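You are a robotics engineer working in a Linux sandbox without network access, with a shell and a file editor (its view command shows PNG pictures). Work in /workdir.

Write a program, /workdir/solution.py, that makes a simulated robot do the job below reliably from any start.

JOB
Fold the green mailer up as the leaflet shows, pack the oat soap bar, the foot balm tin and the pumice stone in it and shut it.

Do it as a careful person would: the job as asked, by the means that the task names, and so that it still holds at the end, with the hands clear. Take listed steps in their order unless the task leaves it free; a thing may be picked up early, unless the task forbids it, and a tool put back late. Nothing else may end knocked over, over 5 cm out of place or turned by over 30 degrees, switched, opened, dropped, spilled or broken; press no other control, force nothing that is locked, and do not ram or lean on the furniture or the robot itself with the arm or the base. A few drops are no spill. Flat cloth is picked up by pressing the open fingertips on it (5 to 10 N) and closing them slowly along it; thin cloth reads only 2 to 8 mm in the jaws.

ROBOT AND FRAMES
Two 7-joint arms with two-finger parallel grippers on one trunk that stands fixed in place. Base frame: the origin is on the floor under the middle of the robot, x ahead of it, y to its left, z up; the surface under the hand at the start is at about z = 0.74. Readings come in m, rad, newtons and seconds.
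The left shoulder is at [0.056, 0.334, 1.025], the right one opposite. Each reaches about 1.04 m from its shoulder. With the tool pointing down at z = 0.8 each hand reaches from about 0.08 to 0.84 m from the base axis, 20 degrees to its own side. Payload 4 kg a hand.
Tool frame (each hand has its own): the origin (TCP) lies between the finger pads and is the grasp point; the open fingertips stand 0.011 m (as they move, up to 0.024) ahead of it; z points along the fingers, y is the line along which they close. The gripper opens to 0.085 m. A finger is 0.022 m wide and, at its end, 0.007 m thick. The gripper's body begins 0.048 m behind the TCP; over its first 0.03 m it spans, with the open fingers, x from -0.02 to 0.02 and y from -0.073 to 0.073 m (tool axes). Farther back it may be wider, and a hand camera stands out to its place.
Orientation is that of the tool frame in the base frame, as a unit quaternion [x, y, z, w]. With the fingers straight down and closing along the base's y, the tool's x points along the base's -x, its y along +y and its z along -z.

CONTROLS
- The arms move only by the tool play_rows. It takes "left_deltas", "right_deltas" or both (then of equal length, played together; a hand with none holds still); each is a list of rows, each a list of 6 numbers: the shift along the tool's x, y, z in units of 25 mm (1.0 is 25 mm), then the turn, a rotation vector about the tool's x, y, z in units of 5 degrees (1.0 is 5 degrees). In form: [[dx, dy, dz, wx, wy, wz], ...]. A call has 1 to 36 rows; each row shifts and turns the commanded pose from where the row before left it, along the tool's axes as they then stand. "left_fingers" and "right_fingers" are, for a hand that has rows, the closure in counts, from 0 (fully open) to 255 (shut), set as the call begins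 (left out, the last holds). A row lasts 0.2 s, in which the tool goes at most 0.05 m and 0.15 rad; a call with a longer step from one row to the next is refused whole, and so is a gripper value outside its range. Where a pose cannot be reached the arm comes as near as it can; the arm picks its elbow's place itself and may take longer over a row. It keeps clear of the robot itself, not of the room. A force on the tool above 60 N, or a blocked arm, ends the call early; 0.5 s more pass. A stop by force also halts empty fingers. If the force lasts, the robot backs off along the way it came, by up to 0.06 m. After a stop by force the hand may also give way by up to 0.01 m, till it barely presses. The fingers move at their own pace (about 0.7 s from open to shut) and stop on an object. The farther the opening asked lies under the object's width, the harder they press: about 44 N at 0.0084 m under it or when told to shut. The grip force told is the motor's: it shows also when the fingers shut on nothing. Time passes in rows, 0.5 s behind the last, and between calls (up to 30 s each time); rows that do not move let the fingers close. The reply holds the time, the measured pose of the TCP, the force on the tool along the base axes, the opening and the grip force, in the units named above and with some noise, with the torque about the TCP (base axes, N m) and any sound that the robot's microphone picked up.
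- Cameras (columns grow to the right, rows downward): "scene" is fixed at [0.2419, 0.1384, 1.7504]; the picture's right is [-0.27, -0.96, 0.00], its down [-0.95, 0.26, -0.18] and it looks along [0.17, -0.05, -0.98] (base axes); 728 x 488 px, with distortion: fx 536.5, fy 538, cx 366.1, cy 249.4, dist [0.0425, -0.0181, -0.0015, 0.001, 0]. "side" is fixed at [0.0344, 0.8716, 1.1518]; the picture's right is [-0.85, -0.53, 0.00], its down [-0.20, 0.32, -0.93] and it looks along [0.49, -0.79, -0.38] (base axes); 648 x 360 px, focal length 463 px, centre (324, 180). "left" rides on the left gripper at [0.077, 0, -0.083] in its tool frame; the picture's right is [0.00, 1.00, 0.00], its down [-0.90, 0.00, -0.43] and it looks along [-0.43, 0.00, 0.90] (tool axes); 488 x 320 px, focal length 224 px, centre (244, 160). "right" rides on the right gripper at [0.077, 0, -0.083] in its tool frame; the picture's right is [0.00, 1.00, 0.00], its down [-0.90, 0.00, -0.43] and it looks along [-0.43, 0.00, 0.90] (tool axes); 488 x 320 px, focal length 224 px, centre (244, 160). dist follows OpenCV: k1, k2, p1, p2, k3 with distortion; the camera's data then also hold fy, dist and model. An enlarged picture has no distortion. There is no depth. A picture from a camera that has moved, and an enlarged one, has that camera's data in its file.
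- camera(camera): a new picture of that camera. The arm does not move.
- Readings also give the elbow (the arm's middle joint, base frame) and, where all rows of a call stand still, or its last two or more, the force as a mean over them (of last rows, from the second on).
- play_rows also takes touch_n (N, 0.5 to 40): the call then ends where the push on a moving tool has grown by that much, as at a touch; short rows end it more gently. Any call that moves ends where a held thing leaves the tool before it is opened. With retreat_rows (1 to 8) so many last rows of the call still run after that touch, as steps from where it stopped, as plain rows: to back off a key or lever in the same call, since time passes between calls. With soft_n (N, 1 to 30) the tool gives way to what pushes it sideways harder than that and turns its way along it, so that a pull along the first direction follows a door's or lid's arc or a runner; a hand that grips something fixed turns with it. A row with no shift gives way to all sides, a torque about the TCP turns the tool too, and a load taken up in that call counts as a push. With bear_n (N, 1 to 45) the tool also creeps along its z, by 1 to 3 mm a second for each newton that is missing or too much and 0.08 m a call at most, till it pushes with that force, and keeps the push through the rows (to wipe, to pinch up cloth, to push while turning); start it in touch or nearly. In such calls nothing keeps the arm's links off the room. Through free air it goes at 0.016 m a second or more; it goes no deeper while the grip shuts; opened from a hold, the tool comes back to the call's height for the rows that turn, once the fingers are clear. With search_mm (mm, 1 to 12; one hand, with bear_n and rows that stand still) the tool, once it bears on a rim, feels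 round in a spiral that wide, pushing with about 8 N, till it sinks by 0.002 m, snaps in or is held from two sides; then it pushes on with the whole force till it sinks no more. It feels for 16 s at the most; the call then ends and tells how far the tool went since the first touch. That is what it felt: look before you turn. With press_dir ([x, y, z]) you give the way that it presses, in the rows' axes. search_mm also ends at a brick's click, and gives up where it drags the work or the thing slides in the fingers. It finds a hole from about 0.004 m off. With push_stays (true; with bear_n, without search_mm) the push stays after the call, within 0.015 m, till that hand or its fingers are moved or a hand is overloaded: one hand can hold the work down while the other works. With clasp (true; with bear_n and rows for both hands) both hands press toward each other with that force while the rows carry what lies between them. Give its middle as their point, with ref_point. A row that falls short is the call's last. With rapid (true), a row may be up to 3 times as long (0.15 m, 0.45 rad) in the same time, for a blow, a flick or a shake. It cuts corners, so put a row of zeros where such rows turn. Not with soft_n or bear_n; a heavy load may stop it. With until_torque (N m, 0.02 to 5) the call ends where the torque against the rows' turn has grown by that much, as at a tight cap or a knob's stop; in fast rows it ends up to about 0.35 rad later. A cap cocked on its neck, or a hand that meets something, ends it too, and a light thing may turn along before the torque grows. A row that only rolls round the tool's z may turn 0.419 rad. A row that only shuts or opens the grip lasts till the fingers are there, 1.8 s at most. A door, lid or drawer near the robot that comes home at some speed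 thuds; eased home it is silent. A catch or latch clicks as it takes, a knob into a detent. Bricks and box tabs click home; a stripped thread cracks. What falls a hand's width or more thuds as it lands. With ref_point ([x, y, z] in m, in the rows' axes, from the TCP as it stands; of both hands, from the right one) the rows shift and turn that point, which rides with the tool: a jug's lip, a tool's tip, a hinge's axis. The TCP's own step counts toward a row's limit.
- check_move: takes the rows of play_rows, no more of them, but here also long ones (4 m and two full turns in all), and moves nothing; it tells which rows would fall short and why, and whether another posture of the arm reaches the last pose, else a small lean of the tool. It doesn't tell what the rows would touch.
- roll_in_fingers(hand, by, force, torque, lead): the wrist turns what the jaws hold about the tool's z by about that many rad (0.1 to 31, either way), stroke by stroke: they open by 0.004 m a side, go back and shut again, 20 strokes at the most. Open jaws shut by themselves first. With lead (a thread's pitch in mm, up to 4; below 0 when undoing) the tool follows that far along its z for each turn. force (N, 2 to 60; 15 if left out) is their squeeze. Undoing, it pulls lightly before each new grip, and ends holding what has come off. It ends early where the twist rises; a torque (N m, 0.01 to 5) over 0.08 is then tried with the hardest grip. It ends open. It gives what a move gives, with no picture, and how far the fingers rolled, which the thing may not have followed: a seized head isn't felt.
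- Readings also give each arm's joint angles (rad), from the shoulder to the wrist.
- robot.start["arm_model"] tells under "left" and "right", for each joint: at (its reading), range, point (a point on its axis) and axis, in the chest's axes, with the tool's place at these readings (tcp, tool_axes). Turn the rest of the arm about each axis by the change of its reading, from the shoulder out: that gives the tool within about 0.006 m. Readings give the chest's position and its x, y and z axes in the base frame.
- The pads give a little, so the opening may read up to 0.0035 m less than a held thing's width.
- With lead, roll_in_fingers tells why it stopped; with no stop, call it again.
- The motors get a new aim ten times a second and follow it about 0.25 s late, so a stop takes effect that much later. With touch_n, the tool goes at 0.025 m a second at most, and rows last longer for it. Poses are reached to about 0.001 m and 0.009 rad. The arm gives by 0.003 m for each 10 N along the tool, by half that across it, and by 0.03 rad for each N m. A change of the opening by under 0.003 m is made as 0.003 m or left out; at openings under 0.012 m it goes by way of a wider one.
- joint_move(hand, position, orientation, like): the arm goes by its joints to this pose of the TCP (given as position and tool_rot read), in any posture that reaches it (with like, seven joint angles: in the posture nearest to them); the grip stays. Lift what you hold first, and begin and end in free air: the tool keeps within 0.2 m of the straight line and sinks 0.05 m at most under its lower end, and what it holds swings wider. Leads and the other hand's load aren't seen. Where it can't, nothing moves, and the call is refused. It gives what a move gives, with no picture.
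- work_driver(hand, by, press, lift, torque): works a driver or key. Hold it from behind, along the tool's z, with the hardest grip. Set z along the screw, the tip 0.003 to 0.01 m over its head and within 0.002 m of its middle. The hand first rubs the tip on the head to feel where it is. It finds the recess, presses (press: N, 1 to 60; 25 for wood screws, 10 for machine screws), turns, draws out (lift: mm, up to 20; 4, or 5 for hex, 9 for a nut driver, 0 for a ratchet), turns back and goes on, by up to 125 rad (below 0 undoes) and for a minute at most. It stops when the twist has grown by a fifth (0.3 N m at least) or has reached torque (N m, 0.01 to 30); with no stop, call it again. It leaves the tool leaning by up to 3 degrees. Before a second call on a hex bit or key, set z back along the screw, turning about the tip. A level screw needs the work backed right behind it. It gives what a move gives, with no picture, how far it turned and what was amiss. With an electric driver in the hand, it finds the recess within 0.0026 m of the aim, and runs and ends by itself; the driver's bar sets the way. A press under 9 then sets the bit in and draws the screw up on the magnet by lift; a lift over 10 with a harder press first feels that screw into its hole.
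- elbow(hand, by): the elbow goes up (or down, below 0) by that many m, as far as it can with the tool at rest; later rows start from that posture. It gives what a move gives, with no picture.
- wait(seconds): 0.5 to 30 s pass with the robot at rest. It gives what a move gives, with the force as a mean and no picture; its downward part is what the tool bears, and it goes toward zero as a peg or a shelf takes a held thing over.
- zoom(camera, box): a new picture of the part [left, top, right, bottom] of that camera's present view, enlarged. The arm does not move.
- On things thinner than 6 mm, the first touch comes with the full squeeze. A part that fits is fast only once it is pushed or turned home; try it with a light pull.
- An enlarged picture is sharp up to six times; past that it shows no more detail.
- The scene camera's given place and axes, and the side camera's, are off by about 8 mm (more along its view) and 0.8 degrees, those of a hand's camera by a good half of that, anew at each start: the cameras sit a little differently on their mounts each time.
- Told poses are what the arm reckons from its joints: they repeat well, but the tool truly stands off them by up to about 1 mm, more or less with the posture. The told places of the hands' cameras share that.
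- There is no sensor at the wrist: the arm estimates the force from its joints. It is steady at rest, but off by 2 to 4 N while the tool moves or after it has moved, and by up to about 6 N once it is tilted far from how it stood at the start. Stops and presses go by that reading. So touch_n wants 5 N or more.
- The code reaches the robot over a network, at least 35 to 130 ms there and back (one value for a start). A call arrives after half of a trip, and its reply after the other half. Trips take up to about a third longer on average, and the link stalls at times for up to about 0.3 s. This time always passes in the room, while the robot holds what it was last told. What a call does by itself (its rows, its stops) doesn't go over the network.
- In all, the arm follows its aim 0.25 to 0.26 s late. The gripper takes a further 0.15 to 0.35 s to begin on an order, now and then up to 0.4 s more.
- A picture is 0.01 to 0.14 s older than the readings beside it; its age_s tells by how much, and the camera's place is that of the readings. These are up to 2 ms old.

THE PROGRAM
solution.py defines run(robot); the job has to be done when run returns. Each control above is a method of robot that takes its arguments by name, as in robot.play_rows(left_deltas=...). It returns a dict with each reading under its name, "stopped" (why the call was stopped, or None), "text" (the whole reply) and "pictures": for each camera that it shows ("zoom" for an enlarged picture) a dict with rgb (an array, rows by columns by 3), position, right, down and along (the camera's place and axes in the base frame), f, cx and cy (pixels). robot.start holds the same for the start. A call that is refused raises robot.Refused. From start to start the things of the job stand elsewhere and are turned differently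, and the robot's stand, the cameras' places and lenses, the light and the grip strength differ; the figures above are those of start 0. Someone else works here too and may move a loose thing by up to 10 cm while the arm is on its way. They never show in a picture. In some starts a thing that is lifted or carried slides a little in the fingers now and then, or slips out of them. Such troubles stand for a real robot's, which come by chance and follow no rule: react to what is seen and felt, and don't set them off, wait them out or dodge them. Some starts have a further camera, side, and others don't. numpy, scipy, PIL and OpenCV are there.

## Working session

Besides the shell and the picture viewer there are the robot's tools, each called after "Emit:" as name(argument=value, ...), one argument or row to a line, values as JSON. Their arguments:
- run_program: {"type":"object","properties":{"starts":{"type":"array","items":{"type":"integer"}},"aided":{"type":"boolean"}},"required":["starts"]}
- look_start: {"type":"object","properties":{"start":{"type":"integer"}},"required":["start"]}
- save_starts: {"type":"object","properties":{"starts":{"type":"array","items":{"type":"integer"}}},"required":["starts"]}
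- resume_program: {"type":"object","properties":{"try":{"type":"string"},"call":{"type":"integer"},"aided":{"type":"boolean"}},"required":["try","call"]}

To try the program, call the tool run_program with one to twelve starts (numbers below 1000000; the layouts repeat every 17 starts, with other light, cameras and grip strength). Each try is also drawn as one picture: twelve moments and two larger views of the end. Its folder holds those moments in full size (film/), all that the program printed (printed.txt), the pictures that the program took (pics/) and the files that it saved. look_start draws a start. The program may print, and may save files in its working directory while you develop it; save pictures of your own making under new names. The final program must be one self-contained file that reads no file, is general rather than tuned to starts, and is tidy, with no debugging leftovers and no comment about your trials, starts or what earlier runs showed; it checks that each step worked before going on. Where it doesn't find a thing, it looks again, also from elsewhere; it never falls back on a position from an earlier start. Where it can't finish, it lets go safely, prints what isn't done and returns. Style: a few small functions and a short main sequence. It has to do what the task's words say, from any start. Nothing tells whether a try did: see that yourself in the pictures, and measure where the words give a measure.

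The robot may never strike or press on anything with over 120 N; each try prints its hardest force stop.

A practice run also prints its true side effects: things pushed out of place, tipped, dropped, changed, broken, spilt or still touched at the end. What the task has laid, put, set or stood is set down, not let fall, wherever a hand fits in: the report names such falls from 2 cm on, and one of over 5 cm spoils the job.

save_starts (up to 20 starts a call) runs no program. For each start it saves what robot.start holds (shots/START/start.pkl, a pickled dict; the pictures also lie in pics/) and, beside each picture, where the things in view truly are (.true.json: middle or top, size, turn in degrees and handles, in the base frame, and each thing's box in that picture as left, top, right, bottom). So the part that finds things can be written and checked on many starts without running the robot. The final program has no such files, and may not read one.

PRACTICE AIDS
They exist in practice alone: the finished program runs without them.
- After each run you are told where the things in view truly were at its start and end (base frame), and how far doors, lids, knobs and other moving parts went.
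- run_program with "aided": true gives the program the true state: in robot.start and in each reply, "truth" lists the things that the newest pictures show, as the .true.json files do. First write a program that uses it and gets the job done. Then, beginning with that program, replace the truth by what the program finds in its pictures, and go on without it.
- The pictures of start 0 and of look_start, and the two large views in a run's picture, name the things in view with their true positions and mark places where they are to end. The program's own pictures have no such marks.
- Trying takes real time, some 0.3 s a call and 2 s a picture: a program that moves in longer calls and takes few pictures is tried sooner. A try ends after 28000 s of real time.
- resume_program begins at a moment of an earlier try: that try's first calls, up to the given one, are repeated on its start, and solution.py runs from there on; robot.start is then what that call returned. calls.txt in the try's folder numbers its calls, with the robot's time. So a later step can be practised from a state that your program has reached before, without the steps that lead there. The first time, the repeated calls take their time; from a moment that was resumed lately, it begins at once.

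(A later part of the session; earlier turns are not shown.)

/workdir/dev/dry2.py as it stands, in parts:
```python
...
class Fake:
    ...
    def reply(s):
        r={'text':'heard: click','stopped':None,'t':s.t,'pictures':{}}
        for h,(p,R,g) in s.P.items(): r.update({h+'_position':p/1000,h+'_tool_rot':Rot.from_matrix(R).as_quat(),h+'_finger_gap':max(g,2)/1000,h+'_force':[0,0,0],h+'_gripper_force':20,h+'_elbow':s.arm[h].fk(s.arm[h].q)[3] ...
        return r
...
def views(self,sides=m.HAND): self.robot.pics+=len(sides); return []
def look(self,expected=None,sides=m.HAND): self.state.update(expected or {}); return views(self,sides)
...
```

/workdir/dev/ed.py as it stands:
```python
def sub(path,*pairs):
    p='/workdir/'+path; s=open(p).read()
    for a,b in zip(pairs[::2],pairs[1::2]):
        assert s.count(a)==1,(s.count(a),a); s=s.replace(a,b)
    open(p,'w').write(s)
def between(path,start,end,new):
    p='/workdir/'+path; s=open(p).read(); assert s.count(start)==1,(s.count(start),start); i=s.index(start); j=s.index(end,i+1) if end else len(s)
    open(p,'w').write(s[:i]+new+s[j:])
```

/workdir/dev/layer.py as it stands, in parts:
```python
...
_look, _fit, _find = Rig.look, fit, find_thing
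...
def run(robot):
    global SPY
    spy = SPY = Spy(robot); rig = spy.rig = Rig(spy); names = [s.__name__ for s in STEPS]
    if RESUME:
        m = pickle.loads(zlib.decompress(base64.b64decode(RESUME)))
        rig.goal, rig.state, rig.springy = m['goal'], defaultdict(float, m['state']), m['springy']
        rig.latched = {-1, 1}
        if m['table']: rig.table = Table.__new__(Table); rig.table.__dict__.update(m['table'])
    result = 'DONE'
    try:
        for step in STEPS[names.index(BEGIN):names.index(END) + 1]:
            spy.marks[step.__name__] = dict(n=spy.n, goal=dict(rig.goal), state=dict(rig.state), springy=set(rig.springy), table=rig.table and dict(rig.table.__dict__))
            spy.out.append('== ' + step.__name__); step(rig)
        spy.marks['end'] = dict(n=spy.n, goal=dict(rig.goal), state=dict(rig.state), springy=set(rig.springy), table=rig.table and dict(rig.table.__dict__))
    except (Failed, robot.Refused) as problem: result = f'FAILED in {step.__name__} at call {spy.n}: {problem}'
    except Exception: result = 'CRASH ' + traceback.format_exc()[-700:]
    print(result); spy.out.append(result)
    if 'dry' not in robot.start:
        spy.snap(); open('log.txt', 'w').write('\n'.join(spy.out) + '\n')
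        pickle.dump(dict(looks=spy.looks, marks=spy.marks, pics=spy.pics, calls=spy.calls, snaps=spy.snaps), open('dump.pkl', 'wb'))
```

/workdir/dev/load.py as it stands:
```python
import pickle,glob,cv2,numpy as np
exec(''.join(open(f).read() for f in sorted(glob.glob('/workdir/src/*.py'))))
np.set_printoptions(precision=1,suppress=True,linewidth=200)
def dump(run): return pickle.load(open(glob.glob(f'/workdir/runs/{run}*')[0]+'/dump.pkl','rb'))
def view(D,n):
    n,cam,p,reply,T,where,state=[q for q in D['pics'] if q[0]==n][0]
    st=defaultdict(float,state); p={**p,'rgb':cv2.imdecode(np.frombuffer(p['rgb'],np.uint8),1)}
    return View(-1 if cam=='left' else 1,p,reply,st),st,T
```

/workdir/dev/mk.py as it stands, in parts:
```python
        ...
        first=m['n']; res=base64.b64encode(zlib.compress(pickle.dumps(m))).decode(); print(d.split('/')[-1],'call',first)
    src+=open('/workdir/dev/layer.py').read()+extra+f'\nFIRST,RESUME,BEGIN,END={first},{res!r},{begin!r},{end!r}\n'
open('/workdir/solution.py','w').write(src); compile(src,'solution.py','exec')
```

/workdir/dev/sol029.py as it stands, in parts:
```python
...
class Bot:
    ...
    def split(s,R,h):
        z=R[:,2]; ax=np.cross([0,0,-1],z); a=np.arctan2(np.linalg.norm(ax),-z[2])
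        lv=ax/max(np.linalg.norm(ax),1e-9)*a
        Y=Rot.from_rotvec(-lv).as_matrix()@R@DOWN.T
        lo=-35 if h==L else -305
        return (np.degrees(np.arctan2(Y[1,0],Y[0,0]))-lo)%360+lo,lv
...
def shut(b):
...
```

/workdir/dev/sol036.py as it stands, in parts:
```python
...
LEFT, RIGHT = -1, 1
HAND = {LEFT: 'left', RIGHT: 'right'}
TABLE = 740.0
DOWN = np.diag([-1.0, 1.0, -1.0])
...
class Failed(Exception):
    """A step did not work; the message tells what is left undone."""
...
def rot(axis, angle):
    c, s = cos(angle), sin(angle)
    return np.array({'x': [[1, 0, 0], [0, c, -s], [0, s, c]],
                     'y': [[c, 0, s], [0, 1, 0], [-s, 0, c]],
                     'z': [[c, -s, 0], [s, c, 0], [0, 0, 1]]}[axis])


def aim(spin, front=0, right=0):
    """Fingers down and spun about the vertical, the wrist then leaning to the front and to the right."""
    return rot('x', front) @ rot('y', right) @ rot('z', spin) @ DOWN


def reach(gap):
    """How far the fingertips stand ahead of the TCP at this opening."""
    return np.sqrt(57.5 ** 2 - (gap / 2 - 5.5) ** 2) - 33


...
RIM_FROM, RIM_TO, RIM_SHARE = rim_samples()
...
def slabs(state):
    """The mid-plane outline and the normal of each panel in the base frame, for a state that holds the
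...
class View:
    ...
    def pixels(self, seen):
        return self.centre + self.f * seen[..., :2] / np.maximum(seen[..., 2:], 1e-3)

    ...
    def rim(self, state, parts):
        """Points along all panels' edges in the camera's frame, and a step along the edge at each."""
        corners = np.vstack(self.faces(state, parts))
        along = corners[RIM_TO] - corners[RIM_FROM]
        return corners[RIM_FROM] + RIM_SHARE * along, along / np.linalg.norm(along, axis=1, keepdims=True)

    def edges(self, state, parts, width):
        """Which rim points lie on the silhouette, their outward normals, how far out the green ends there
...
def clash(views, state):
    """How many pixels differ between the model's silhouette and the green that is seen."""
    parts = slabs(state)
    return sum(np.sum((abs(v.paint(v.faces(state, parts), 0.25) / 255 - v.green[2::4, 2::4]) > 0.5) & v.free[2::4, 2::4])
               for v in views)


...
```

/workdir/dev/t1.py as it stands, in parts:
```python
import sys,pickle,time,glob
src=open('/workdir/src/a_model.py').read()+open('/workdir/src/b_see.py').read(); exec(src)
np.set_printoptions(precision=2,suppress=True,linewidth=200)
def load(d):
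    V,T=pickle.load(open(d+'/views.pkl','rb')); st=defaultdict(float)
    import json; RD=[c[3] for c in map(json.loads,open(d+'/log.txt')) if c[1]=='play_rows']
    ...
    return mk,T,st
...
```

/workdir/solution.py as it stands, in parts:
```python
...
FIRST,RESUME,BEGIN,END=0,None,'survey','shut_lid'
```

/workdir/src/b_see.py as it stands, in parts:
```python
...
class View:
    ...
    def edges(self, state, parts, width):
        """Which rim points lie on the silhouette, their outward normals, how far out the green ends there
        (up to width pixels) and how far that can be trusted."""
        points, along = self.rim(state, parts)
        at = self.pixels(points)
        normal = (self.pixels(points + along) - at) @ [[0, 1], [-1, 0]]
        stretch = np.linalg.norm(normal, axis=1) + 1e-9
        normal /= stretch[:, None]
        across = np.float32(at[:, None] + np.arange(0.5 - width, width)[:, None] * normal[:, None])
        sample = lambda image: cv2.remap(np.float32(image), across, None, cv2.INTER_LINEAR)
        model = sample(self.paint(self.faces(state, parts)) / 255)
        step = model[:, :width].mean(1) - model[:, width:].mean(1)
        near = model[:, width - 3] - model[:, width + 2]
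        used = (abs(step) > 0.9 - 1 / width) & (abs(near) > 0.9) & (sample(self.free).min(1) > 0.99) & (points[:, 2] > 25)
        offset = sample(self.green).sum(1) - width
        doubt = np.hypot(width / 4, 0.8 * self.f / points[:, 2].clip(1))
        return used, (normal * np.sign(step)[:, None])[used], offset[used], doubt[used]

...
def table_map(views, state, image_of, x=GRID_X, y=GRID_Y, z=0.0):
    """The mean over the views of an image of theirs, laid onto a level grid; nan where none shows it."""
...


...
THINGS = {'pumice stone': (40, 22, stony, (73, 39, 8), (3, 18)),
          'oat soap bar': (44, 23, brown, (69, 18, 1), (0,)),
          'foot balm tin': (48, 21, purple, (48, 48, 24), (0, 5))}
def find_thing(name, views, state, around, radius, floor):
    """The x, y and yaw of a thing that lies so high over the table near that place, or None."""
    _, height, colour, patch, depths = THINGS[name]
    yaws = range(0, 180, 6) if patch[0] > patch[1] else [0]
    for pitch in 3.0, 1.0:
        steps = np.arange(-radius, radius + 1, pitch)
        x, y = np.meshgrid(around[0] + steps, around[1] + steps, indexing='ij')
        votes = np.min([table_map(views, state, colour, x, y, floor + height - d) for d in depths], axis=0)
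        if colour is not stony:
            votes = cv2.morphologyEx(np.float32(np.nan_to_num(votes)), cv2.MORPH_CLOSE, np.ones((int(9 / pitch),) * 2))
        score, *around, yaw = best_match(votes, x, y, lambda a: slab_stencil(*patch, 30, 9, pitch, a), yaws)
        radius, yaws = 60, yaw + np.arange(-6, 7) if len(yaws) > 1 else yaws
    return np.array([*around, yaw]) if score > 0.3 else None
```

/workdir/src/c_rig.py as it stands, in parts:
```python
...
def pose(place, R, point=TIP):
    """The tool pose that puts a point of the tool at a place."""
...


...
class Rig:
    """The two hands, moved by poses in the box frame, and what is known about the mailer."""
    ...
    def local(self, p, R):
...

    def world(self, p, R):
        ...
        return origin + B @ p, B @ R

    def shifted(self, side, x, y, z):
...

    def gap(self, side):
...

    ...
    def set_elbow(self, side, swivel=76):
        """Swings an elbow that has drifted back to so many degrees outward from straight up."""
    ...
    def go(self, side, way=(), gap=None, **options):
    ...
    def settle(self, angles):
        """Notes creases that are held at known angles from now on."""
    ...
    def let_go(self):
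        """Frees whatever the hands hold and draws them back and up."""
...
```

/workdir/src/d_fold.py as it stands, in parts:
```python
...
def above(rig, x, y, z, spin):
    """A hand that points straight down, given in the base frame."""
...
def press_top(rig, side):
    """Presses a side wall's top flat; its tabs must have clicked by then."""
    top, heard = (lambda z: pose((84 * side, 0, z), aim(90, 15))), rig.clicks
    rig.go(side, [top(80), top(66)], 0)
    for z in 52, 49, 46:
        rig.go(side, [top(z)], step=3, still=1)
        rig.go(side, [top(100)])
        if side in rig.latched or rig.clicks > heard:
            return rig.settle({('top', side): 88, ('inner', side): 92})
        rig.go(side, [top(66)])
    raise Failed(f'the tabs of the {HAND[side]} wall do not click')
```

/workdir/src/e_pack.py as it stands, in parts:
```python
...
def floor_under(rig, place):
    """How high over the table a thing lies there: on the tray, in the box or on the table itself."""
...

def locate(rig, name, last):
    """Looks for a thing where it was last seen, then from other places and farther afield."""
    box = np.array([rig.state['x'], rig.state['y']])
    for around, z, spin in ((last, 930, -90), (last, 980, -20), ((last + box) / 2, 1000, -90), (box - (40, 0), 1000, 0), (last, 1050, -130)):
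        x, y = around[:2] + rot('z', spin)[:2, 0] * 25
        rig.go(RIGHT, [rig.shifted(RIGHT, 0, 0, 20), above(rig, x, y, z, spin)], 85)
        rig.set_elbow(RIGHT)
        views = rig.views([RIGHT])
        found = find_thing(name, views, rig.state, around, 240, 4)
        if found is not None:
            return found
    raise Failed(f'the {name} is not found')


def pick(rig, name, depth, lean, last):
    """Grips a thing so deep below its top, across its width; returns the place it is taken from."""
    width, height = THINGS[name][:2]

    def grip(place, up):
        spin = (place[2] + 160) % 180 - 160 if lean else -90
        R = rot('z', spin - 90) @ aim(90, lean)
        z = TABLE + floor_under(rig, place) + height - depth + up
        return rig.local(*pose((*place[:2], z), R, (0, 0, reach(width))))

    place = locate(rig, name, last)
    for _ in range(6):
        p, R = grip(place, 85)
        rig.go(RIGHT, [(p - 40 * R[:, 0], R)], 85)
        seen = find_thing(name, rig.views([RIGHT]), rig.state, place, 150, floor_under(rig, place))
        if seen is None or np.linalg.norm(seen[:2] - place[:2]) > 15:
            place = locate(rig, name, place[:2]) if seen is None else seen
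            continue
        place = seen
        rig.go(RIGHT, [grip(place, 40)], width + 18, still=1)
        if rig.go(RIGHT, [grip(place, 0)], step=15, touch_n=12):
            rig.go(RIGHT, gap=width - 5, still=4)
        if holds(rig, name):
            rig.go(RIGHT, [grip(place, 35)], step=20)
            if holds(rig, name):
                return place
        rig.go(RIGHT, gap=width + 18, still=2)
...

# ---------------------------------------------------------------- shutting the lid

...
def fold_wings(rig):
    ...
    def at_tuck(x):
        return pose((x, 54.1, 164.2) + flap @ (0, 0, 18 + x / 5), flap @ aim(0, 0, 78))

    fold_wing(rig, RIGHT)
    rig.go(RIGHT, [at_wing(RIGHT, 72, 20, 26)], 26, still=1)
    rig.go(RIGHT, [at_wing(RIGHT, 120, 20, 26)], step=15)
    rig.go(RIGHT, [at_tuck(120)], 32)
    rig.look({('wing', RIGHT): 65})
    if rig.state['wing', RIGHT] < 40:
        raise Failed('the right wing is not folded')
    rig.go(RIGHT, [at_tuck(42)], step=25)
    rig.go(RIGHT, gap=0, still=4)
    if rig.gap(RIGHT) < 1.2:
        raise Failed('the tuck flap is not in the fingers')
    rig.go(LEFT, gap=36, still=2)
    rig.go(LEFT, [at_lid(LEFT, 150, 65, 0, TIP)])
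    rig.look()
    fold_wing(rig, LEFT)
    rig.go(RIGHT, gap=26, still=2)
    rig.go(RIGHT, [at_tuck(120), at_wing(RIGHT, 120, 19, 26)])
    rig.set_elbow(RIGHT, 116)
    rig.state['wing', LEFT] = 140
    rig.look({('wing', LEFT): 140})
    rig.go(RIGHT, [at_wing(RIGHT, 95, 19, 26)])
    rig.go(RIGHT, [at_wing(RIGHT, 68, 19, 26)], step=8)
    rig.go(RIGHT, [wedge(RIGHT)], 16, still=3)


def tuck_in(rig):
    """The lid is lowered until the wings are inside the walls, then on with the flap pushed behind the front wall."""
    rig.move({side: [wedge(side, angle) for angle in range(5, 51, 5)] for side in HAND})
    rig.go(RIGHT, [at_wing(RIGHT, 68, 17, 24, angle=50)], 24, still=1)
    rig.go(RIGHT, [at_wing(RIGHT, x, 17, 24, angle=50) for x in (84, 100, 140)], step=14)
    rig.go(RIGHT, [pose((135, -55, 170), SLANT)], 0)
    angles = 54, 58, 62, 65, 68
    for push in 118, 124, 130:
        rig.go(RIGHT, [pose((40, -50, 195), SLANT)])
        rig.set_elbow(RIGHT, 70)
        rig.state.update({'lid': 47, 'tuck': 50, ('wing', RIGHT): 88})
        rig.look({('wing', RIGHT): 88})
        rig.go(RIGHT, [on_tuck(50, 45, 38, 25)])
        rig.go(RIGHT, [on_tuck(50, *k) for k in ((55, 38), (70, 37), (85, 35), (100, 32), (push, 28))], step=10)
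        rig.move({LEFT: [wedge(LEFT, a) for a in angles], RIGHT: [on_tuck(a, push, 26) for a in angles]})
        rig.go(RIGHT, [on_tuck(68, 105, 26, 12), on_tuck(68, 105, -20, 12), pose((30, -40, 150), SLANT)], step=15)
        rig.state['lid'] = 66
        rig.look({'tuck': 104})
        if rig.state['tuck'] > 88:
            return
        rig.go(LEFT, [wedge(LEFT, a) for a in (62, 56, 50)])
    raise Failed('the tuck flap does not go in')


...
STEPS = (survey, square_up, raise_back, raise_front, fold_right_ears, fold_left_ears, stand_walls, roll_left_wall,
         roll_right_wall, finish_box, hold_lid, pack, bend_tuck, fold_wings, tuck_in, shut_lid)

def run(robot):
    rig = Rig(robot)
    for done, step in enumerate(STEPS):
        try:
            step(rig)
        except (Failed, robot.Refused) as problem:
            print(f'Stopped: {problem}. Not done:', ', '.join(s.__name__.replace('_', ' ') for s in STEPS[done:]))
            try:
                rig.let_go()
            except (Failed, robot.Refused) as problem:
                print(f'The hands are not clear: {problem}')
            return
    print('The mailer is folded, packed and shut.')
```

```bash
cd /workdir; cat > /tmp/t.py <<'EOF'
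exec(open('/workdir/dev/load.py').read())
D=dump('037_start1/'[:-1]+'/..//037_start1') if 0 else pickle.load(open('/workdir/runs/037_start1/dump.pkl','rb'))
for n,name,k,r,T in D['calls']:
    if 199<=n<=240:
        print(n, *[f"{t['name'][:4]} {np.array(t['centre'])*1000} {t['yaw']:.0f} t{t['tilt']}" for t in T or [] if t['name'][:4] in('foot','pumi','oat ') and t['centre'][1]>.1])
ims=[]
for run,ns in ('037_start1',(206,223,237)),('037_start4',(247,248)),('037_start13',(245,)):
    D=pickle.load(open(f'/workdir/runs/{run}/dump.pkl','rb'))
    for n in ns: v,st,T=view(D,n); ims.append(np.uint8(v.rgb[...,::-1].clip(0,255)))
cv2.imwrite('/tmp/m.png',np.vstack([np.hstack(ims[:3]),np.hstack(ims[3:])]))
EOF
python3 /tmp/t.py | awk 'NF>1' | sed -n '1p;4,6p;12,40p' | cut -c1-150
```

```text
199 pumi [479. 229. 754.] -2 t0
202 pumi [479. 229. 754.] -2 t0
203 pumi [479. 256. 754.] -1 t0
204 pumi [479. 256. 754.] -2 t0
214 pumi [479. 256. 754.] -2 t0
215 oat  [472. 188. 835.] -2 t0 pumi [479. 256. 754.] -1 t0
216 oat  [476. 188. 755.] -2 t0 pumi [479. 256. 754.] -1 t0
217 oat  [477. 188. 754.] -2 t0 pumi [479. 256. 754.] -1 t0
218 oat  [477. 188. 755.] -2 t0 pumi [479. 256. 754.] -1 t0
219 oat  [477. 188. 754.] -2 t0 pumi [479. 256. 754.] -1 t0
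220 oat  [478. 160. 755.] 3 t0 pumi [478. 224. 763.] -4 t90
221 oat  [478. 160. 755.] 3 t0 pumi [479. 226. 763.] -4 t90
224 oat  [478. 160. 755.] 3 t0 pumi [478. 226. 763.] -4 t90
226 oat  [478. 160. 755.] 3 t0 pumi [478. 226. 763.] -4 t90
228 oat  [478. 160. 755.] 3 t0 pumi [478. 226. 763.] -4 t90
229 oat  [478. 160. 755.] 3 t0 pumi [478. 226. 763.] -4 t90
230 oat  [478. 160. 755.] 3 t0 pumi [478. 226. 763.] -4 t90
231 oat  [478. 160. 755.] 3 t0 pumi [478. 226. 763.] -4 t90
232 oat  [478. 160. 755.] 3 t0 foot [460. 211. 833.] -114 t0 pumi [478. 226. 763.] -4 t90
233 oat  [478. 160. 754.] 3 t0 foot [462. 213. 786.] -118 t35 pumi [480. 235. 763.] -5 t90
234 oat  [478. 160. 755.] 3 t0 foot [455. 191. 768.] 106 t121 pumi [480. 235. 763.] -6 t90
235 oat  [477. 160. 755.] 3 t0 foot [455. 192. 768.] 108 t121 pumi [479. 235. 763.] -6 t90
238 oat  [478. 160. 755.] 3 t0 foot [455. 192. 768.] 108 t121 pumi [479. 235. 763.] -5 t90
239 oat  [472. 162. 755.] 1 t0 foot [452. 195. 768.] 112 t121 pumi [477. 238. 763.] -7 t90
240 oat  [475. 160. 755.] 3 t0 foot [454. 192. 768.] 113 t122 pumi [478. 236. 763.] -6 t90
```

View /tmp/m.png

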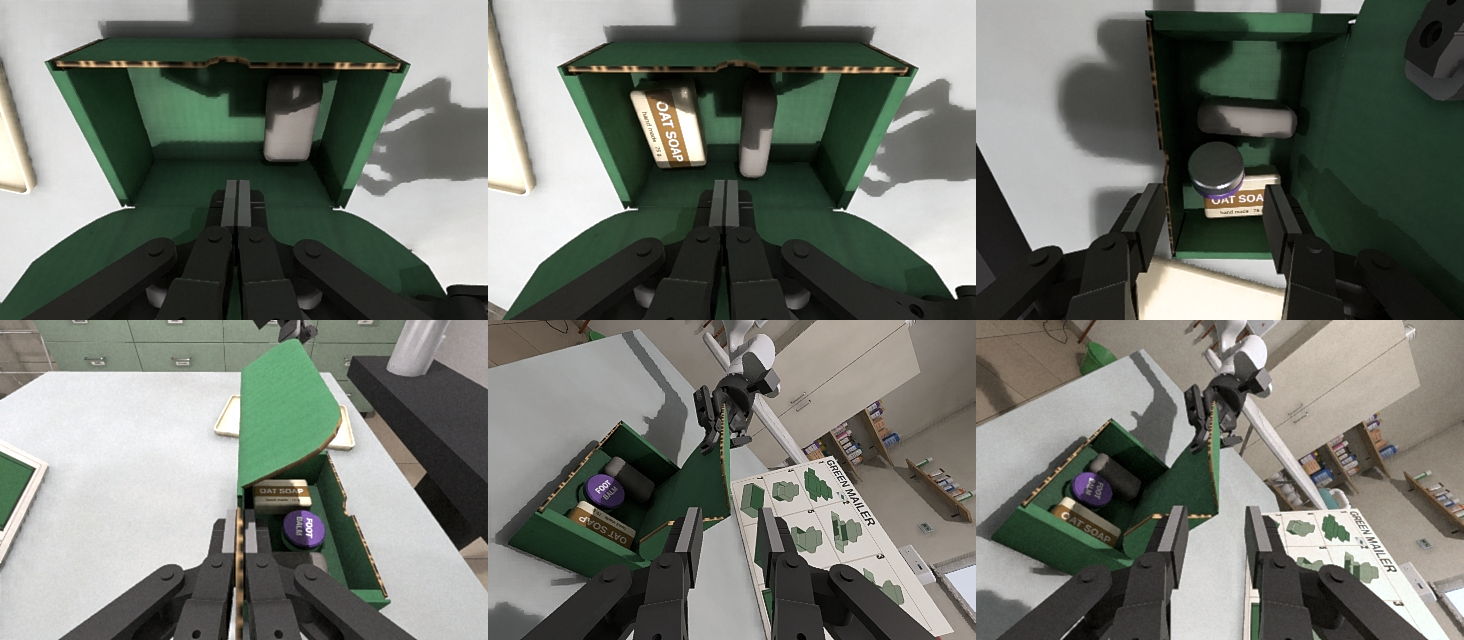

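```bash
cd /workdir; cat > /tmp/t.py <<'EOF'
exec(open('/workdir/dev/load.py').read())
for run in '036_start12','037_start1','037_start3','037_start9','037_start4':
    D=pickle.load(open(f'/workdir/runs/{run}/dump.pkl','rb')); M=D['marks']; print(run)
    for n,before,exp,sides,st in D['looks']:
        if n>M['fold_wings']['n'] and n<M.get('tuck_in',M.get('shut_lid',{'n':999}))['n']:
            vs=[view(D,n-1)[0],view(D,n)[0]]; st=defaultdict(float,st)
            for s in 1,-1:
                if s<0 and st['wing',-1]==0: continue
                c=np.array([[clash([v],defaultdict(float,{**st,('wing',s):a})) for a in (0,20,40,60,80,110,145)] for v in vs]); c-=c.min(1)[:,None]
                print('  ',n,'RL'[s<0],c[0],c[1])
EOF
python3 /tmp/t.py; for s in 1 3 9; do sed -n '/^== tuck_in/,$p' runs/037_start$s/log.txt | grep -E 'LOOK|>' | cut -c1-100; done; grep -h -E '^    >' runs/037*/log.txt | sed -E 's/row [0-9]+/row N/' | sort | uniq -c | cut -c1-160
```

```text
036_start12
   270 R [0 0 0 0 0 0 0] [24  4  0  0  0  0  0]
   276 R [16 12  3  0 17 26  3] [0 0 0 0 0 0 0]
   285 R [1 0 0 0 0 0 1] [0 0 0 0 0 0 5]
   285 L [0 0 0 0 0 0 0] [ 5  0  2  8 17 23  5]
037_start1
   255 R [7 0 0 0 0 0 0] [27  2  1  1  1  0  0]
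   261 R [ 5  5  4  0 15 23  7] [0 0 0 0 0 0 0]
   270 R [16  0  0  0  0  0  0] [ 1  1  1  0  2  7 17]
   270 L [0 0 0 0 0 0 0] [ 7  0  1 18 29 41 18]
037_start3
   264 R [6 6 6 6 6 6 0] [15  3  0  6  3  0  0]
   270 R [22 19  9  0 15 24  8] [0 0 0 0 0 0 0]
   278 R [0 0 0 0 0 0 0] [ 0 10 10  0  0  0 10]
   278 L [3 0 1 2 2 2 2] [ 0  5 11 11 28 34 12]
037_start9
   253 R [0 0 0 0 0 0 0] [30  6  0  0  0  0  0]
   259 R [16 12  3  0 12 21  1] [0 0 0 0 0 0 0]
   268 R [0 0 0 0 0 0 0] [0 0 0 0 0 0 6]
   268 L [0 0 0 0 0 0 0] [ 3  4  8 10 14 23  0]
037_start4
   248 R [6 6 6 6 6 6 0] [25  3  5  6  6  1  0]
    > stopped in row 7 (left hand): the held thing left the tool; the commanded pose is now the meas
   LOOK[281] err 1.4,-0.1,-0.4 q0.85 0.3s Lw=164/154 Rw=90/88 lid=46/44 tuck=46/48
   LOOK[287] err 1.6,0.3,0.5 q0.88 0.4s Lw=164/152 Rw=90/88 lid=67/65 tuck=94/104
   LOOK[295] err 0.9,-0.7,0.0 q0.98 0.3s lid=89/90 tuck=90/90
    > stopped in row 4 (left hand): the held thing left the tool; the commanded pose is now the meas
   LOOK[289] err -0.3,0.6,0.1 q0.97 0.3s Lw=158/150 Rw=90/88 lid=48/46 tuck=47/49
   LOOK[295] err 0.7,0.5,0.3 q0.94 0.3s Lw=158/148 Rw=90/88 lid=67/65 tuck=103/104
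   LOOK[303] err 0.9,1.1,-0.3 q0.98 0.3s lid=106/91 tuck=84/88
   LOOK[278] err 2.1,-0.0,0.1 q0.93 0.3s Lw=142/144 Rw=91/88 lid=48/46 tuck=48/50
   LOOK[284] err 0.2,-0.0,0.2 q0.92 0.3s Lw=142/142 Rw=92/88 lid=67/64 tuck=103/104
   LOOK[292] err -0.3,0.1,-0.3 q0.96 0.3s lid=104/90 tuck=90/90
     10     > heard: click, click
      2     > right hand out of reach, approached as far as the arm can: row N
      2     > stopped in row N (left hand): the held thing left the tool; the commanded pose is now the measured one
      2     > stopped in row N (right hand): the held thing left the tool; the commanded pose is now the measured one
```

```bash
cd /workdir; cat > dev/sum.py <<'EOF'
import sys,glob,re
for d in sorted(sum((glob.glob(f'/workdir/runs/{a}*') for a in sys.argv[1:]),[])):
    try: L=open(d+'/log.txt').read().split('\n')
    except Exception: continue
    o=[];step=None;notes=[]
    for l in L:
        if l.startswith('=='): step=[l[3:],0,0]; o.append(step)
        elif l.startswith('['):
            n=l[1:l.index(']')]
            if 'ELBOW' not in l: step[1]+=1
            for f in re.findall(r'F\[(.*?)\]',l): step[2]=max(step[2],sum(int(x)**2 for x in f.split(','))**.5)
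        elif 'LOOK' in l:
            m=re.search(r'LOOK\[(\d+)\] (?:err (\S+),(\S+),(\S+) )?q(\S+) (\S+)s',l)
            e=[abs(float(x or 0)) for x in m.groups()[1:4]]
            if max(e[:2])>3 or e[2]>1.6 or float(m[5])<.65 or float(m[6])>1: notes.append(m[0][4:])
        elif 'FIND' in l:
            m=re.search(r'FIND\[(\d+)\] (\w+).*?(\[.*?\]|None)(?: true (\[.*?\]) (\S+) tilt(\d+))?',l)
            if m[3]=='None': notes.append(f'[{m[1]}]{m[2]}:None')
            elif m[4]:
                a,b=([float(x) for x in k[1:-1].split()] for k in(m[3],m[4])); t=(a[2]-float(m[5])+90)%180-90 if m[2]!='foot' else 0
                if max(abs(a[0]-b[0]),abs(a[1]-b[1]))>2.5 or abs(t)>3: notes.append(f'[{m[1]}]{m[2]}:{a[0]-b[0]:.0f},{a[1]-b[1]:.0f},{t:.0f}')
        elif l.startswith('    >') and 'click' not in l: notes.append(f'[{n}]'+('reach' if 'reach' in l else 'left-tool' if 'left the tool' in l else l[6:60]))
    print(d.split('/')[-1],' '.join(f"{''.join(w[0] for w in s.split('_')) if '_' in s else s[:4]}{c}/{f:.0f}" for s,c,f in o),'|',[l for l in L if l][-1][:100]); print('    ','; '.join(notes))
EOF
python3 dev/sum.py 037; cat > /tmp/t.py <<'EOF'
exec(open('/workdir/dev/load.py').read())
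for run in '036_start12','037_start1','037_start3','037_start9','037_start4','037_start13':
    D=pickle.load(open(f'/workdir/runs/{run}/dump.pkl','rb')); M=D['marks']
    print(run,[f"{h[0]}{85*(1-k[h+'_fingers']/255):.0f}>{r[h+'_finger_gap']*1000:.1f}/{r[h+'_gripper_force']:.1f}" for n,name,k,r,T in D['calls'] for h in('left','right') if n>M['fold_wings']['n'] and 170<k.get(h+'_fingers',0)<250][:6])
EOF
python3 /tmp/t.py
```

```text
037_start1 surv6/2 su8/16 rb9/11 rf15/20 fre8/23 fle8/10 sw9/7 rlw17/6 rrw19/5 fb10/22 hl3/4 pack36/35 bt4/5 fw21/8 ti10/9 sl6/3 | DONE
     [186] err 0.8,-4.5,-2.1 q0.61 0.2s; [249]left-tool; [268]reach; [274]left-tool
037_start13 surv6/3 su8/17 rb9/13 rf12/23 fre8/25 fle8/12 sw9/8 rlw17/5 rrw17/4 fb10/26 hl3/3 pack36/3 bt4/3 fw7/4 | FAILED in fold_wings at call 245: the right wing is not folded
     [159]left-tool
037_start3 surv6/2 su12/18 rb9/18 rf16/18 fre8/20 fle8/12 sw9/8 rlw17/5 rrw19/6 fb10/20 hl3/4 pack36/4 bt4/4 fw20/5 ti10/5 sl6/4 | DONE
     [196] err 0.1,0.1,0.0 q0.59 1.6s; [216] err 0.5,1.1,-0.3 q0.61 0.2s; [233] err 0.5,0.9,-0.2 q0.62 0.1s; [282]left-tool
037_start4 surv6/1 su8/16 rb9/14 rf12/23 fre8/26 fle8/12 sw9/8 rlw17/6 rrw19/4 fb10/23 hl3/3 pack36/3 bt4/5 fw7/5 | FAILED in fold_wings at call 248: the right wing is not folded
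     [200] err -0.0,0.4,-0.2 q0.59 1.7s
037_start9 surv6/2 su8/17 rb9/15 rf16/21 fre8/21 fle8/12 sw9/7 rlw17/5 rrw16/4 fb10/21 hl3/3 pack37/2 bt4/5 fw20/5 ti9/5 sl6/3 | DONE
     [203] err -1.4,-0.1,-0.6 q0.64 0.2s; [205]oat:None; [236] err -1.6,-1.0,-1.8 q0.45 1.8s; [259] err -0.5,-1.2,-0.9 q0.53 1.8s; [266]reach
036_start12 ['r16>17.7/2.0', 'r26>26.0/0.2', 'l14>15.6/2.2', 'r26>26.0/0.2', 'r16>17.2/2.3', 'r24>24.0/0.1']
037_start1 ['r16>16.0/0.9', 'r26>25.6/0.0', 'l14>13.7/2.7', 'r26>26.0/0.1', 'r16>17.3/2.0', 'r24>23.6/0.3']
037_start3 ['r16>17.7/3.0', 'r26>26.0/0.5', 'l14>15.6/2.7', 'r26>26.0/0.0', 'r16>17.3/2.2', 'r24>23.9/0.1']
037_start9 ['r16>17.2/2.8', 'r26>26.0/0.1', 'l14>15.2/1.8', 'r26>26.0/0.0', 'r16>16.8/1.9', 'r24>23.6/0.2']
037_start4 ['r16>17.7/2.4', 'r26>26.1/0.1']
037_start13 ['r16>16.1/4.1', 'r26>26.4/0.1']
```

```bash
cd /workdir; cat > dev/ov.py <<'EOF'
import sys
exec(open('/workdir/dev/load.py').read())
ims=[]
for a in sys.argv[1:]:
    run,ns=a.split(':'); D=pickle.load(open(f'/workdir/runs/{run}/dump.pkl','rb'))
    for n in map(int,ns.split(',')):
        v,st,T=view(D,n); L=[l for l in D['looks'] if l[0] in(n,n+1)]
        im=np.uint8(255*(v.rgb[...,::-1].clip(0,255)/255)**.7).copy()
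        if L:
            st=defaultdict(float,L[0][4]); parts=slabs(st); used,normal,off,doubt=v.edges(st,parts,3); P=v.pixels(v.rim(st,parts)[0][used])
            for p,o in zip(P,off): cv2.circle(im,tuple(np.int32(p)),2,(0,255,255) if abs(o)<2.4 else (0,0,255) if o>0 else (255,0,0),-1)
        cv2.putText(im,f'{run}:{n}',(4,14),0,.5,(0,0,255),1); ims.append(im)
while len(ims)%3: ims.append(ims[0]*0)
cv2.imwrite('/tmp/m.png',np.vstack([np.hstack(ims[i:i+3]) for i in range(0,len(ims),3)]))
EOF
python3 dev/ov.py 037_start1:185,186 037_start9:205,235,236,258
```

```text
(no output)
```

View /tmp/m.png

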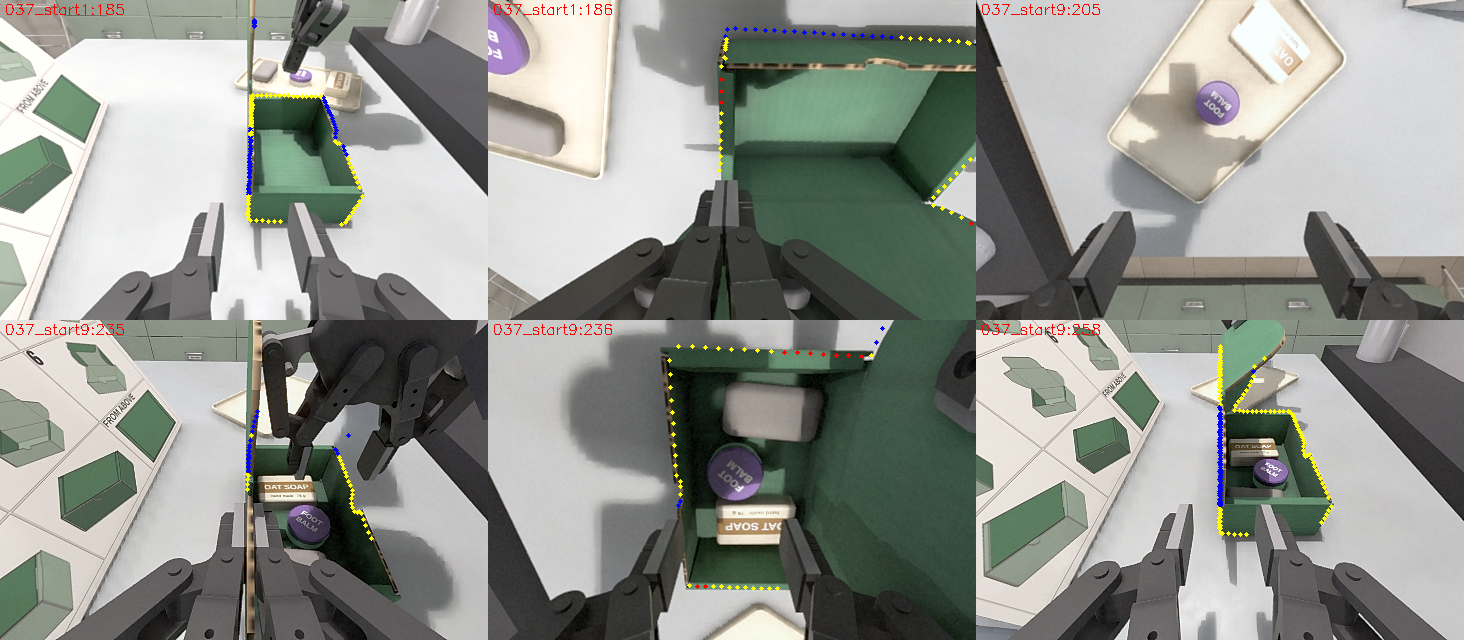

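```bash
cd /workdir; cat > dev/relook.py <<'EOF'
import sys
exec(open('/workdir/dev/load.py').read())
from types import SimpleNamespace as NS
E=[];_fit=fit
def fit(*a,**k):
    st,q=_fit(*a,**k); st['share']=q; return st,q
for d in sorted(sum((glob.glob(f'/workdir/runs/{a}*') for a in sys.argv[1:]),[])):
    D=pickle.load(open(d+'/dump.pkl','rb')); bad=[]
    for n,(b,sp),exp,sides,old in D['looks']:
        V=[view(D,n-1),view(D,n)]; T=V[1][2].get('green mailer')
        rig=NS(state=defaultdict(float,b),springy=set(sp),views=lambda s:[v[0] for v in V])
        try: Rig.look(rig,exp)
        except Failed: bad.append(f'{n}:FAIL'); continue
        st=rig.state
        e=[np.hypot(st['x']-T['centre'][0]*1000,st['y']-T['centre'][1]*1000),abs(st['yaw']-T['yaw']),st['share']] if T else [0,0,st['share']]; E.append(e)
        if e[0]>3 or e[1]>1.5 or e[2]<.7: bad.append(f'{n}:{e[0]:.1f},{e[1]:.1f},q{e[2]:.2f}')
    print(d.split('/')[-1],*bad)
E=np.array(E); print(len(E),E.mean(0).round(2).tolist(),np.percentile(E,[2,95],axis=0).round(2).tolist())
EOF
python3 dev/relook.py 036 037 | tail -1; cat > /tmp/e.py <<'EOF'
import sys; sys.path.insert(0,'dev')
from ed import *
sub('src/b_see.py', "        offset = sample(self.green).sum(1) - width\n", """        facing = np.vstack([np.tile(n, (len(p), 1)) for p, n in parts])[RIM_FROM] @ self.axes
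        used &= abs(np.sum(facing * points, 1)) > 0.12 * np.linalg.norm(points, axis=1)
        offset = sample(self.green).sum(1) - width
""")
EOF
grep -c "def edges" src/*.py; sed -i 's#src/b_see.py#src/'$(basename $(grep -l "def edges" src/*.py))'#' /tmp/e.py; python3 /tmp/e.py; python3 dev/relook.py 036 037
```

```text
187 [1.01, 0.33, 0.93] [[0.15, 0.01, 0.6], [2.09, 0.83, 1.0]]
src/a_model.py:0
src/b_see.py:1
src/c_rig.py:0
src/d_fold.py:0
src/e_pack.py:0
036_start12 270:2.7,1.5,q0.94
037_start1 77:3.2,0.9,q1.00
037_start13
037_start3 216:1.2,0.3,q0.61 233:1.1,0.2,q0.62
037_start4
037_start9 236:2.0,3.0,q0.43
187 [0.99, 0.33, 0.95] [[0.16, 0.01, 0.73], [2.03, 0.79, 1.0]]
```

```bash
cd /workdir; cat > /tmp/e.py <<'EOF'
import sys; sys.path.insert(0,'dev')
from ed import *
sub('src/b_see.py', '"""The x, y and yaw of a thing that lies so high over the table near that place, or None."""', '"""The x, y and yaw of a thing that lies so high over the table near that place, and how well it matches."""',
 "    return np.array([*around, yaw]) if score > 0.3 else None", "    return np.array([*around, yaw, score])")
EOF
python3 /tmp/e.py; cat > dev/refind.py <<'EOF'
import sys
exec(open('/workdir/dev/load.py').read())
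for d in sorted(sum((glob.glob(f'/workdir/runs/{a}*') for a in sys.argv[1:]),[])):
    D=pickle.load(open(d+'/dump.pkl','rb')); o=defaultdict(list)
    for n,cam,p,reply,T,where,state in D['pics']:
        if where.split(':')[0] in('locate','pick'):
            v,st,T=view(D,n); tray=np.array(T['gift tray']['centre'][:2])*1000
            for name in THINGS:
                f=find_thing(name,[v],st,tray,200,4); c=np.array(T[name]['centre'][:2])*1000
                e=np.linalg.norm(f[:2]-c); t=abs((f[2]-T[name]['yaw']+90)%180-90)*(name[0]!='f')
                o[name[:4]].append(f'({f[3]*100:.0f})' if c[1]>100 else f'{f[3]*100:.0f}'+(f'!{e:.0f}/{t:.0f}' if e>2.5 or t>3 else ''))
    print(d.split('/')[-1],*[k+' '+' '.join(v) for k,v in o.items()],sep=' | ')
EOF
python3 dev/refind.py 036 037
```

```text
Traceback (most recent call last):
  File "/workdir/dev/refind.py", line 7, in <module>
    v,st,T=view(D,n); tray=np.array(T['gift tray']['centre'][:2])*1000
                                    ~^^^^^^^^^^^^^
KeyError: 'gift tray'
```

```bash
cd /workdir; sed -i "s/tray=np.array(T\['gift tray'\]\['centre'\]\[:2\])\*1000/tray=D['marks']['pack']['table']['tray']/" dev/refind.py; python3 dev/refind.py 036 037
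```

```text
036_start12 | pumi 77 54 (25) (37) (30) (33) (29) (25) | oat  88 86 87 79 (12) (11) (11) (16) | foot 93 94 93 94 93 94 95 94
037_start1 | pumi 87 75 (40) (33) (38) (34) | oat  87 70 85 80 (14) (15) | foot 94 95 95 80 95 95
037_start13 | pumi 96 75 (19) (19) (19) (18) | oat  83 78 82 83 (17) (16) | foot 94 94 94 94 94 95
037_start3 | pumi 71 69 (22) (20) (16) (14) | oat  91 82 90 73 (12) (12) | foot 95 95 94 95 95 96
037_start4 | pumi 81 93 (39) (33) (40) (40) | oat  92 88 92 85 (8) (11) | foot 95 95 95 95 95 96
037_start9 | pumi 74 88!3/1 (21) (21) (21) (14) (16) | oat  18!33/1 75 16!35/0 44 88 (8) (10) | foot 94 95 94 93 95 94 96
```

```bash
cd /workdir; cat > /tmp/e.py <<'EOF'
import sys; sys.path.insert(0,'dev')
from ed import *
sub('src/b_see.py', ", and how well it matches.\"\"\"", ", or None.\"\"\"", "    return np.array([*around, yaw, score])", "    return np.array([*around, yaw]) if score > 0.48 else None",
"        if colour is not stony:\n            votes", """        if colour is stony:
            u, v, _ = (np.dstack([x - state['x'], y - state['y'], 0 * x]) @ rot('z', state['yaw'])).T
            hole = 1 - table_map(views, state, lambda view: view.green, x, y, floor + height)
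            votes = np.where((abs(u.T) < 78) & (abs(v.T) < 50), hole, votes)
        else:
            votes""")
between('src/e_pack.py', "def locate(rig", "# ---------------------------------------------------------------- shutting", '''def locate(rig, name, last):
    """Looks for a thing where it was last seen, then from other places and farther afield."""
    box = np.array([rig.state['x'], rig.state['y']])
    for around, z, spin in ((last, 930, -90), (last, 980, -20), (last, 940, -150), ((last + box) / 2, 1000, -90),
                            (box - (40, 0), 1000, 0), (last, 1050, -60)):
        x, y = around[:2] + rot('z', spin)[:2, 0] * 25
        rig.go(RIGHT, [rig.shifted(RIGHT, 0, 0, 20), above(rig, x, y, z, spin)], 85)
        rig.set_elbow(RIGHT)
        found = find_thing(name, rig.views([RIGHT]), rig.state, around, 240, 4)
        if found is not None:
            return found
    raise Failed(f'the {name} is not found')


def lower(rig, way):
    """Lowers the right hand gently; False if it meets something on the way."""
    return rig.go(RIGHT, way, step=15, touch_n=10) or rig.go(RIGHT, way[-1:], step=15, touch_n=10)


def pick(rig, name, depth, lean, last):
    """Grips a thing so deep below its top, across its width; returns the place it is taken from."""
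    width, height = THINGS[name][:2]

    def grip(up, back=0):
        spin = (place[2] + 160) % 180 - 160 if lean else -90
        R = rot('z', spin - 90) @ aim(90, lean)
        z = TABLE + floor_under(rig, place) + height - depth + up
        return rig.local(*pose((*place[:2], z), R, (back, 0, reach(width))))

    place = locate(rig, name, last)
    for _ in range(7):
        rig.go(RIGHT, [grip(85, 40)], 85)
        seen = find_thing(name, rig.views([RIGHT]), rig.state, place, 150, floor_under(rig, place))
        before, place = place, locate(rig, name, place[:2]) if seen is None else seen
        if np.linalg.norm(place[:2] - before[:2]) > 15:
            continue
        rig.go(RIGHT, [grip(85), grip(40)], width + 18, still=1)
        if lower(rig, [grip(0)]):
            rig.go(RIGHT, gap=width - 5, still=4)
        if holds(rig, name):
            rig.go(RIGHT, [grip(35)], step=20)
            if holds(rig, name):
                return place[:2]
        rig.go(RIGHT, gap=width + 18, still=2)
        rig.go(RIGHT, [grip(60)])
    raise Failed(f'the {name} cannot be picked up')


def holds(rig, name):
    return abs(rig.gap(RIGHT) - THINGS[name][0] + 0.5) < 3 and rig.reply['right_gripper_force'] > 5


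def put_in(rig, name, x, y, depth, lean):
    """Carries a thing to that place on the box's floor and sets it down; False if it is lost on the way."""
    width, height = THINGS[name][:2]
    R = aim(90, lean) if lean else aim(0)

    def at(dx, dy, up):
        return pose((x + dx, y + dy, 3 + height - depth + up), R, (0, 0, reach(width)))

    rig.go(RIGHT, [at(190 - x, -15, 40), at(150 - x, -10, 80)])
    if holds(rig, name):
        rig.go(RIGHT, [at(0, -5 * bool(lean), 80)])
    if not holds(rig, name):
        return False
    lower(rig, [at(0, 0, 50), at(0, 0, 0 if lean else 1)])
    rig.go(RIGHT, gap=width + 4, still=3)
    rig.go(RIGHT, [rig.shifted(RIGHT, 0, -4, 30 if lean else 80)], step=15)
    return True


def push_aside(rig, side, width, lean):
    """The shut fingers push a bar from the middle of the floor to just short of a side wall."""
    def behind(edge, z):
        return pose((side * (edge - width - 11.5), 3, z), aim(90, lean))

    rig.go(RIGHT, [behind(19 + width / 2, 34)], 0, still=2)
    rig.go(RIGHT, [behind(19 + width / 2, 10), behind(74.5 - 1.5 * side, 10)], step=12, still=2)
    rig.go(RIGHT, [behind(64, 10), behind(64, 60)], step=20)


def lies_at(rig, x, y):
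    """Whether something covers the box's floor round that place."""
    rig.go(RIGHT, [pose((0, -5, 105), aim(90, 14))], 0)
    view = rig.look()[-1]
    patch = np.array([[rig.world(np.array([x + i, y + j, 0]), DOWN)[0] for i in range(-12, 13, 2)] for j in range(0, 13, 2)])
    return np.nanmean(table_map([view], rig.state, lambda v: v.green, patch[..., 0], patch[..., 1], 24)) < 0.3


def pack(rig):
    """The two bars go to the side walls, leaving room for the lid's wings; the tin goes between them."""
    for name, side in ('pumice stone', LEFT), ('oat soap bar', RIGHT), ('foot balm tin', 0):
        width, last = THINGS[name][0], rig.table.tray
        x, y, depth, lean = (22 * side, 3, 17, 14) if side else (-2, -14, 10, 0)
        for _ in range(4):
            last = pick(rig, name, depth, lean, last)
            if put_in(rig, name, x, y, depth, lean):
                break
        else:
            raise Failed(f'the {name} keeps slipping out')
        if side:
            push_aside(rig, side, width, lean)
        if not lies_at(rig, 52 * side, y):
            raise Failed(f'the {name} is not seen in its place in the box')


''')
sub('src/e_pack.py', """    if rig.state['wing', RIGHT] < 40:
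        raise Failed('the right wing is not folded')
""", """    if rig.state['wing', RIGHT] < 12:
        raise Failed('the right wing is not folded')
    rig.settle({('wing', RIGHT): 62})
""", """    rig.state['wing', LEFT] = 140
    rig.look({('wing', LEFT): 140})
""", """    rig.settle({('wing', LEFT): 145})
    rig.look()
""", """        rig.state.update({'lid': 47, 'tuck': 50, ('wing', RIGHT): 88})
        rig.look({('wing', RIGHT): 88})
""", """        rig.state.update({'lid': 46, 'tuck': 50, ('wing', RIGHT): 88})
        rig.look()
""", "rig.state['tuck'] > 88:", "rig.state['tuck'] > 82:", "rig.state['lid'] = 66", "rig.state['lid'] = 65")
between('src/d_fold.py', "    top, heard = (lambda", None, '''    top, heard = (lambda z: pose((84 * side, 0, z), aim(90, 15))), rig.clicks
    rig.go(side, [top(80), top(66)], 0)
    for z in 54, 51, 48, 45:
        rig.go(side, [top(z)], step=3, still=2)
        latched = side in rig.latched or rig.clicks > heard
        if latched and rig.reply[HAND[side] + '_force'][2] > 23:
            break
    rig.go(side, [top(100)])
    if not latched:
        raise Failed(f'the tabs of the {HAND[side]} wall do not click')
    rig.settle({('top', side): 88, ('inner', side): 92})
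''')
between('src/e_pack.py', "def run(robot):", None, '''def run(robot):
    rig, undone = Rig(robot), list(STEPS)
    try:
        while undone:
            undone[0](rig)
            undone.pop(0)
        print('The mailer is folded, packed and shut.')
    except (Failed, robot.Refused) as problem:
        print(f'Stopped: {problem}. Not done:', ', '.join(step.__name__.replace('_', ' ') for step in undone))
    try:
        rig.let_go()
    except (Failed, robot.Refused) as problem:
        print(f'The hands are not clear: {problem}')
''')
sub('dev/layer.py', "        spy.marks['end']", "        if END == 'shut_lid': rig.let_go()\n        spy.marks['end']")
EOF
python3 /tmp/e.py; sed -i "s/r={'text'/r={'left_force':[0,0,30],'right_force':[0,0,30],'text'/" dev/dry2.py; python3 dev/mk.py dev; python3 dev/dry2.py 3 1 2 5 2>&1 | grep -v -E '^layout|->' | cut -c1-300; cat > /tmp/t.py <<'EOF'
exec(open('/workdir/dev/load.py').read())
D=pickle.load(open('/workdir/runs/037_start1/dump.pkl','rb')); v,st,T=view(D,206); print(find_thing('pumice stone',[v],st,(st['x'],st['y']),150,3),T['pumice stone']['centre'])
EOF
python3 /tmp/t.py
```

```text
   t=396 calls=189 pics=78 elbows=22
   left {'raise_back': 'j6=2.10@24'}
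   right {'fold_wings': 'sw=110@173'}
   t=384 calls=186 pics=76 elbows=19
   left {'raise_back': 'j6=2.04@21', 'roll_left_wall': 'sw=113@60 j7=3.03@66'}
   right {'fold_wings': 'sw=115@171 w0=-0.69@171 j5=4.22@171', 'tuck_in': 'j5=4.77@180 sw=111@172 w0=-1.00@180', 'shut_lid': 'j5=4.41@186 w0=-1.38@186'}
   t=382 calls=183 pics=74 elbows=21
   left {'raise_back': 'j6=2.02@18', 'roll_left_wall': 'sw=112@57'}
   right {'fold_wings': 'sw=111@165', 'tuck_in': 'w0=0.01@172'}
   t=383 calls=183 pics=74 elbows=21
   left {'raise_back': 'j6=2.02@18', 'roll_left_wall': 'sw=112@57'}
   right {'fold_wings': 'sw=111@165', 'tuck_in': 'w0=0.00@172'}
[475.5 254.3   0. ] [0.479, 0.256, 0.754]
```

```bash
cd /workdir; python3 dev/mk.py dev
```

```text
(no output)
```

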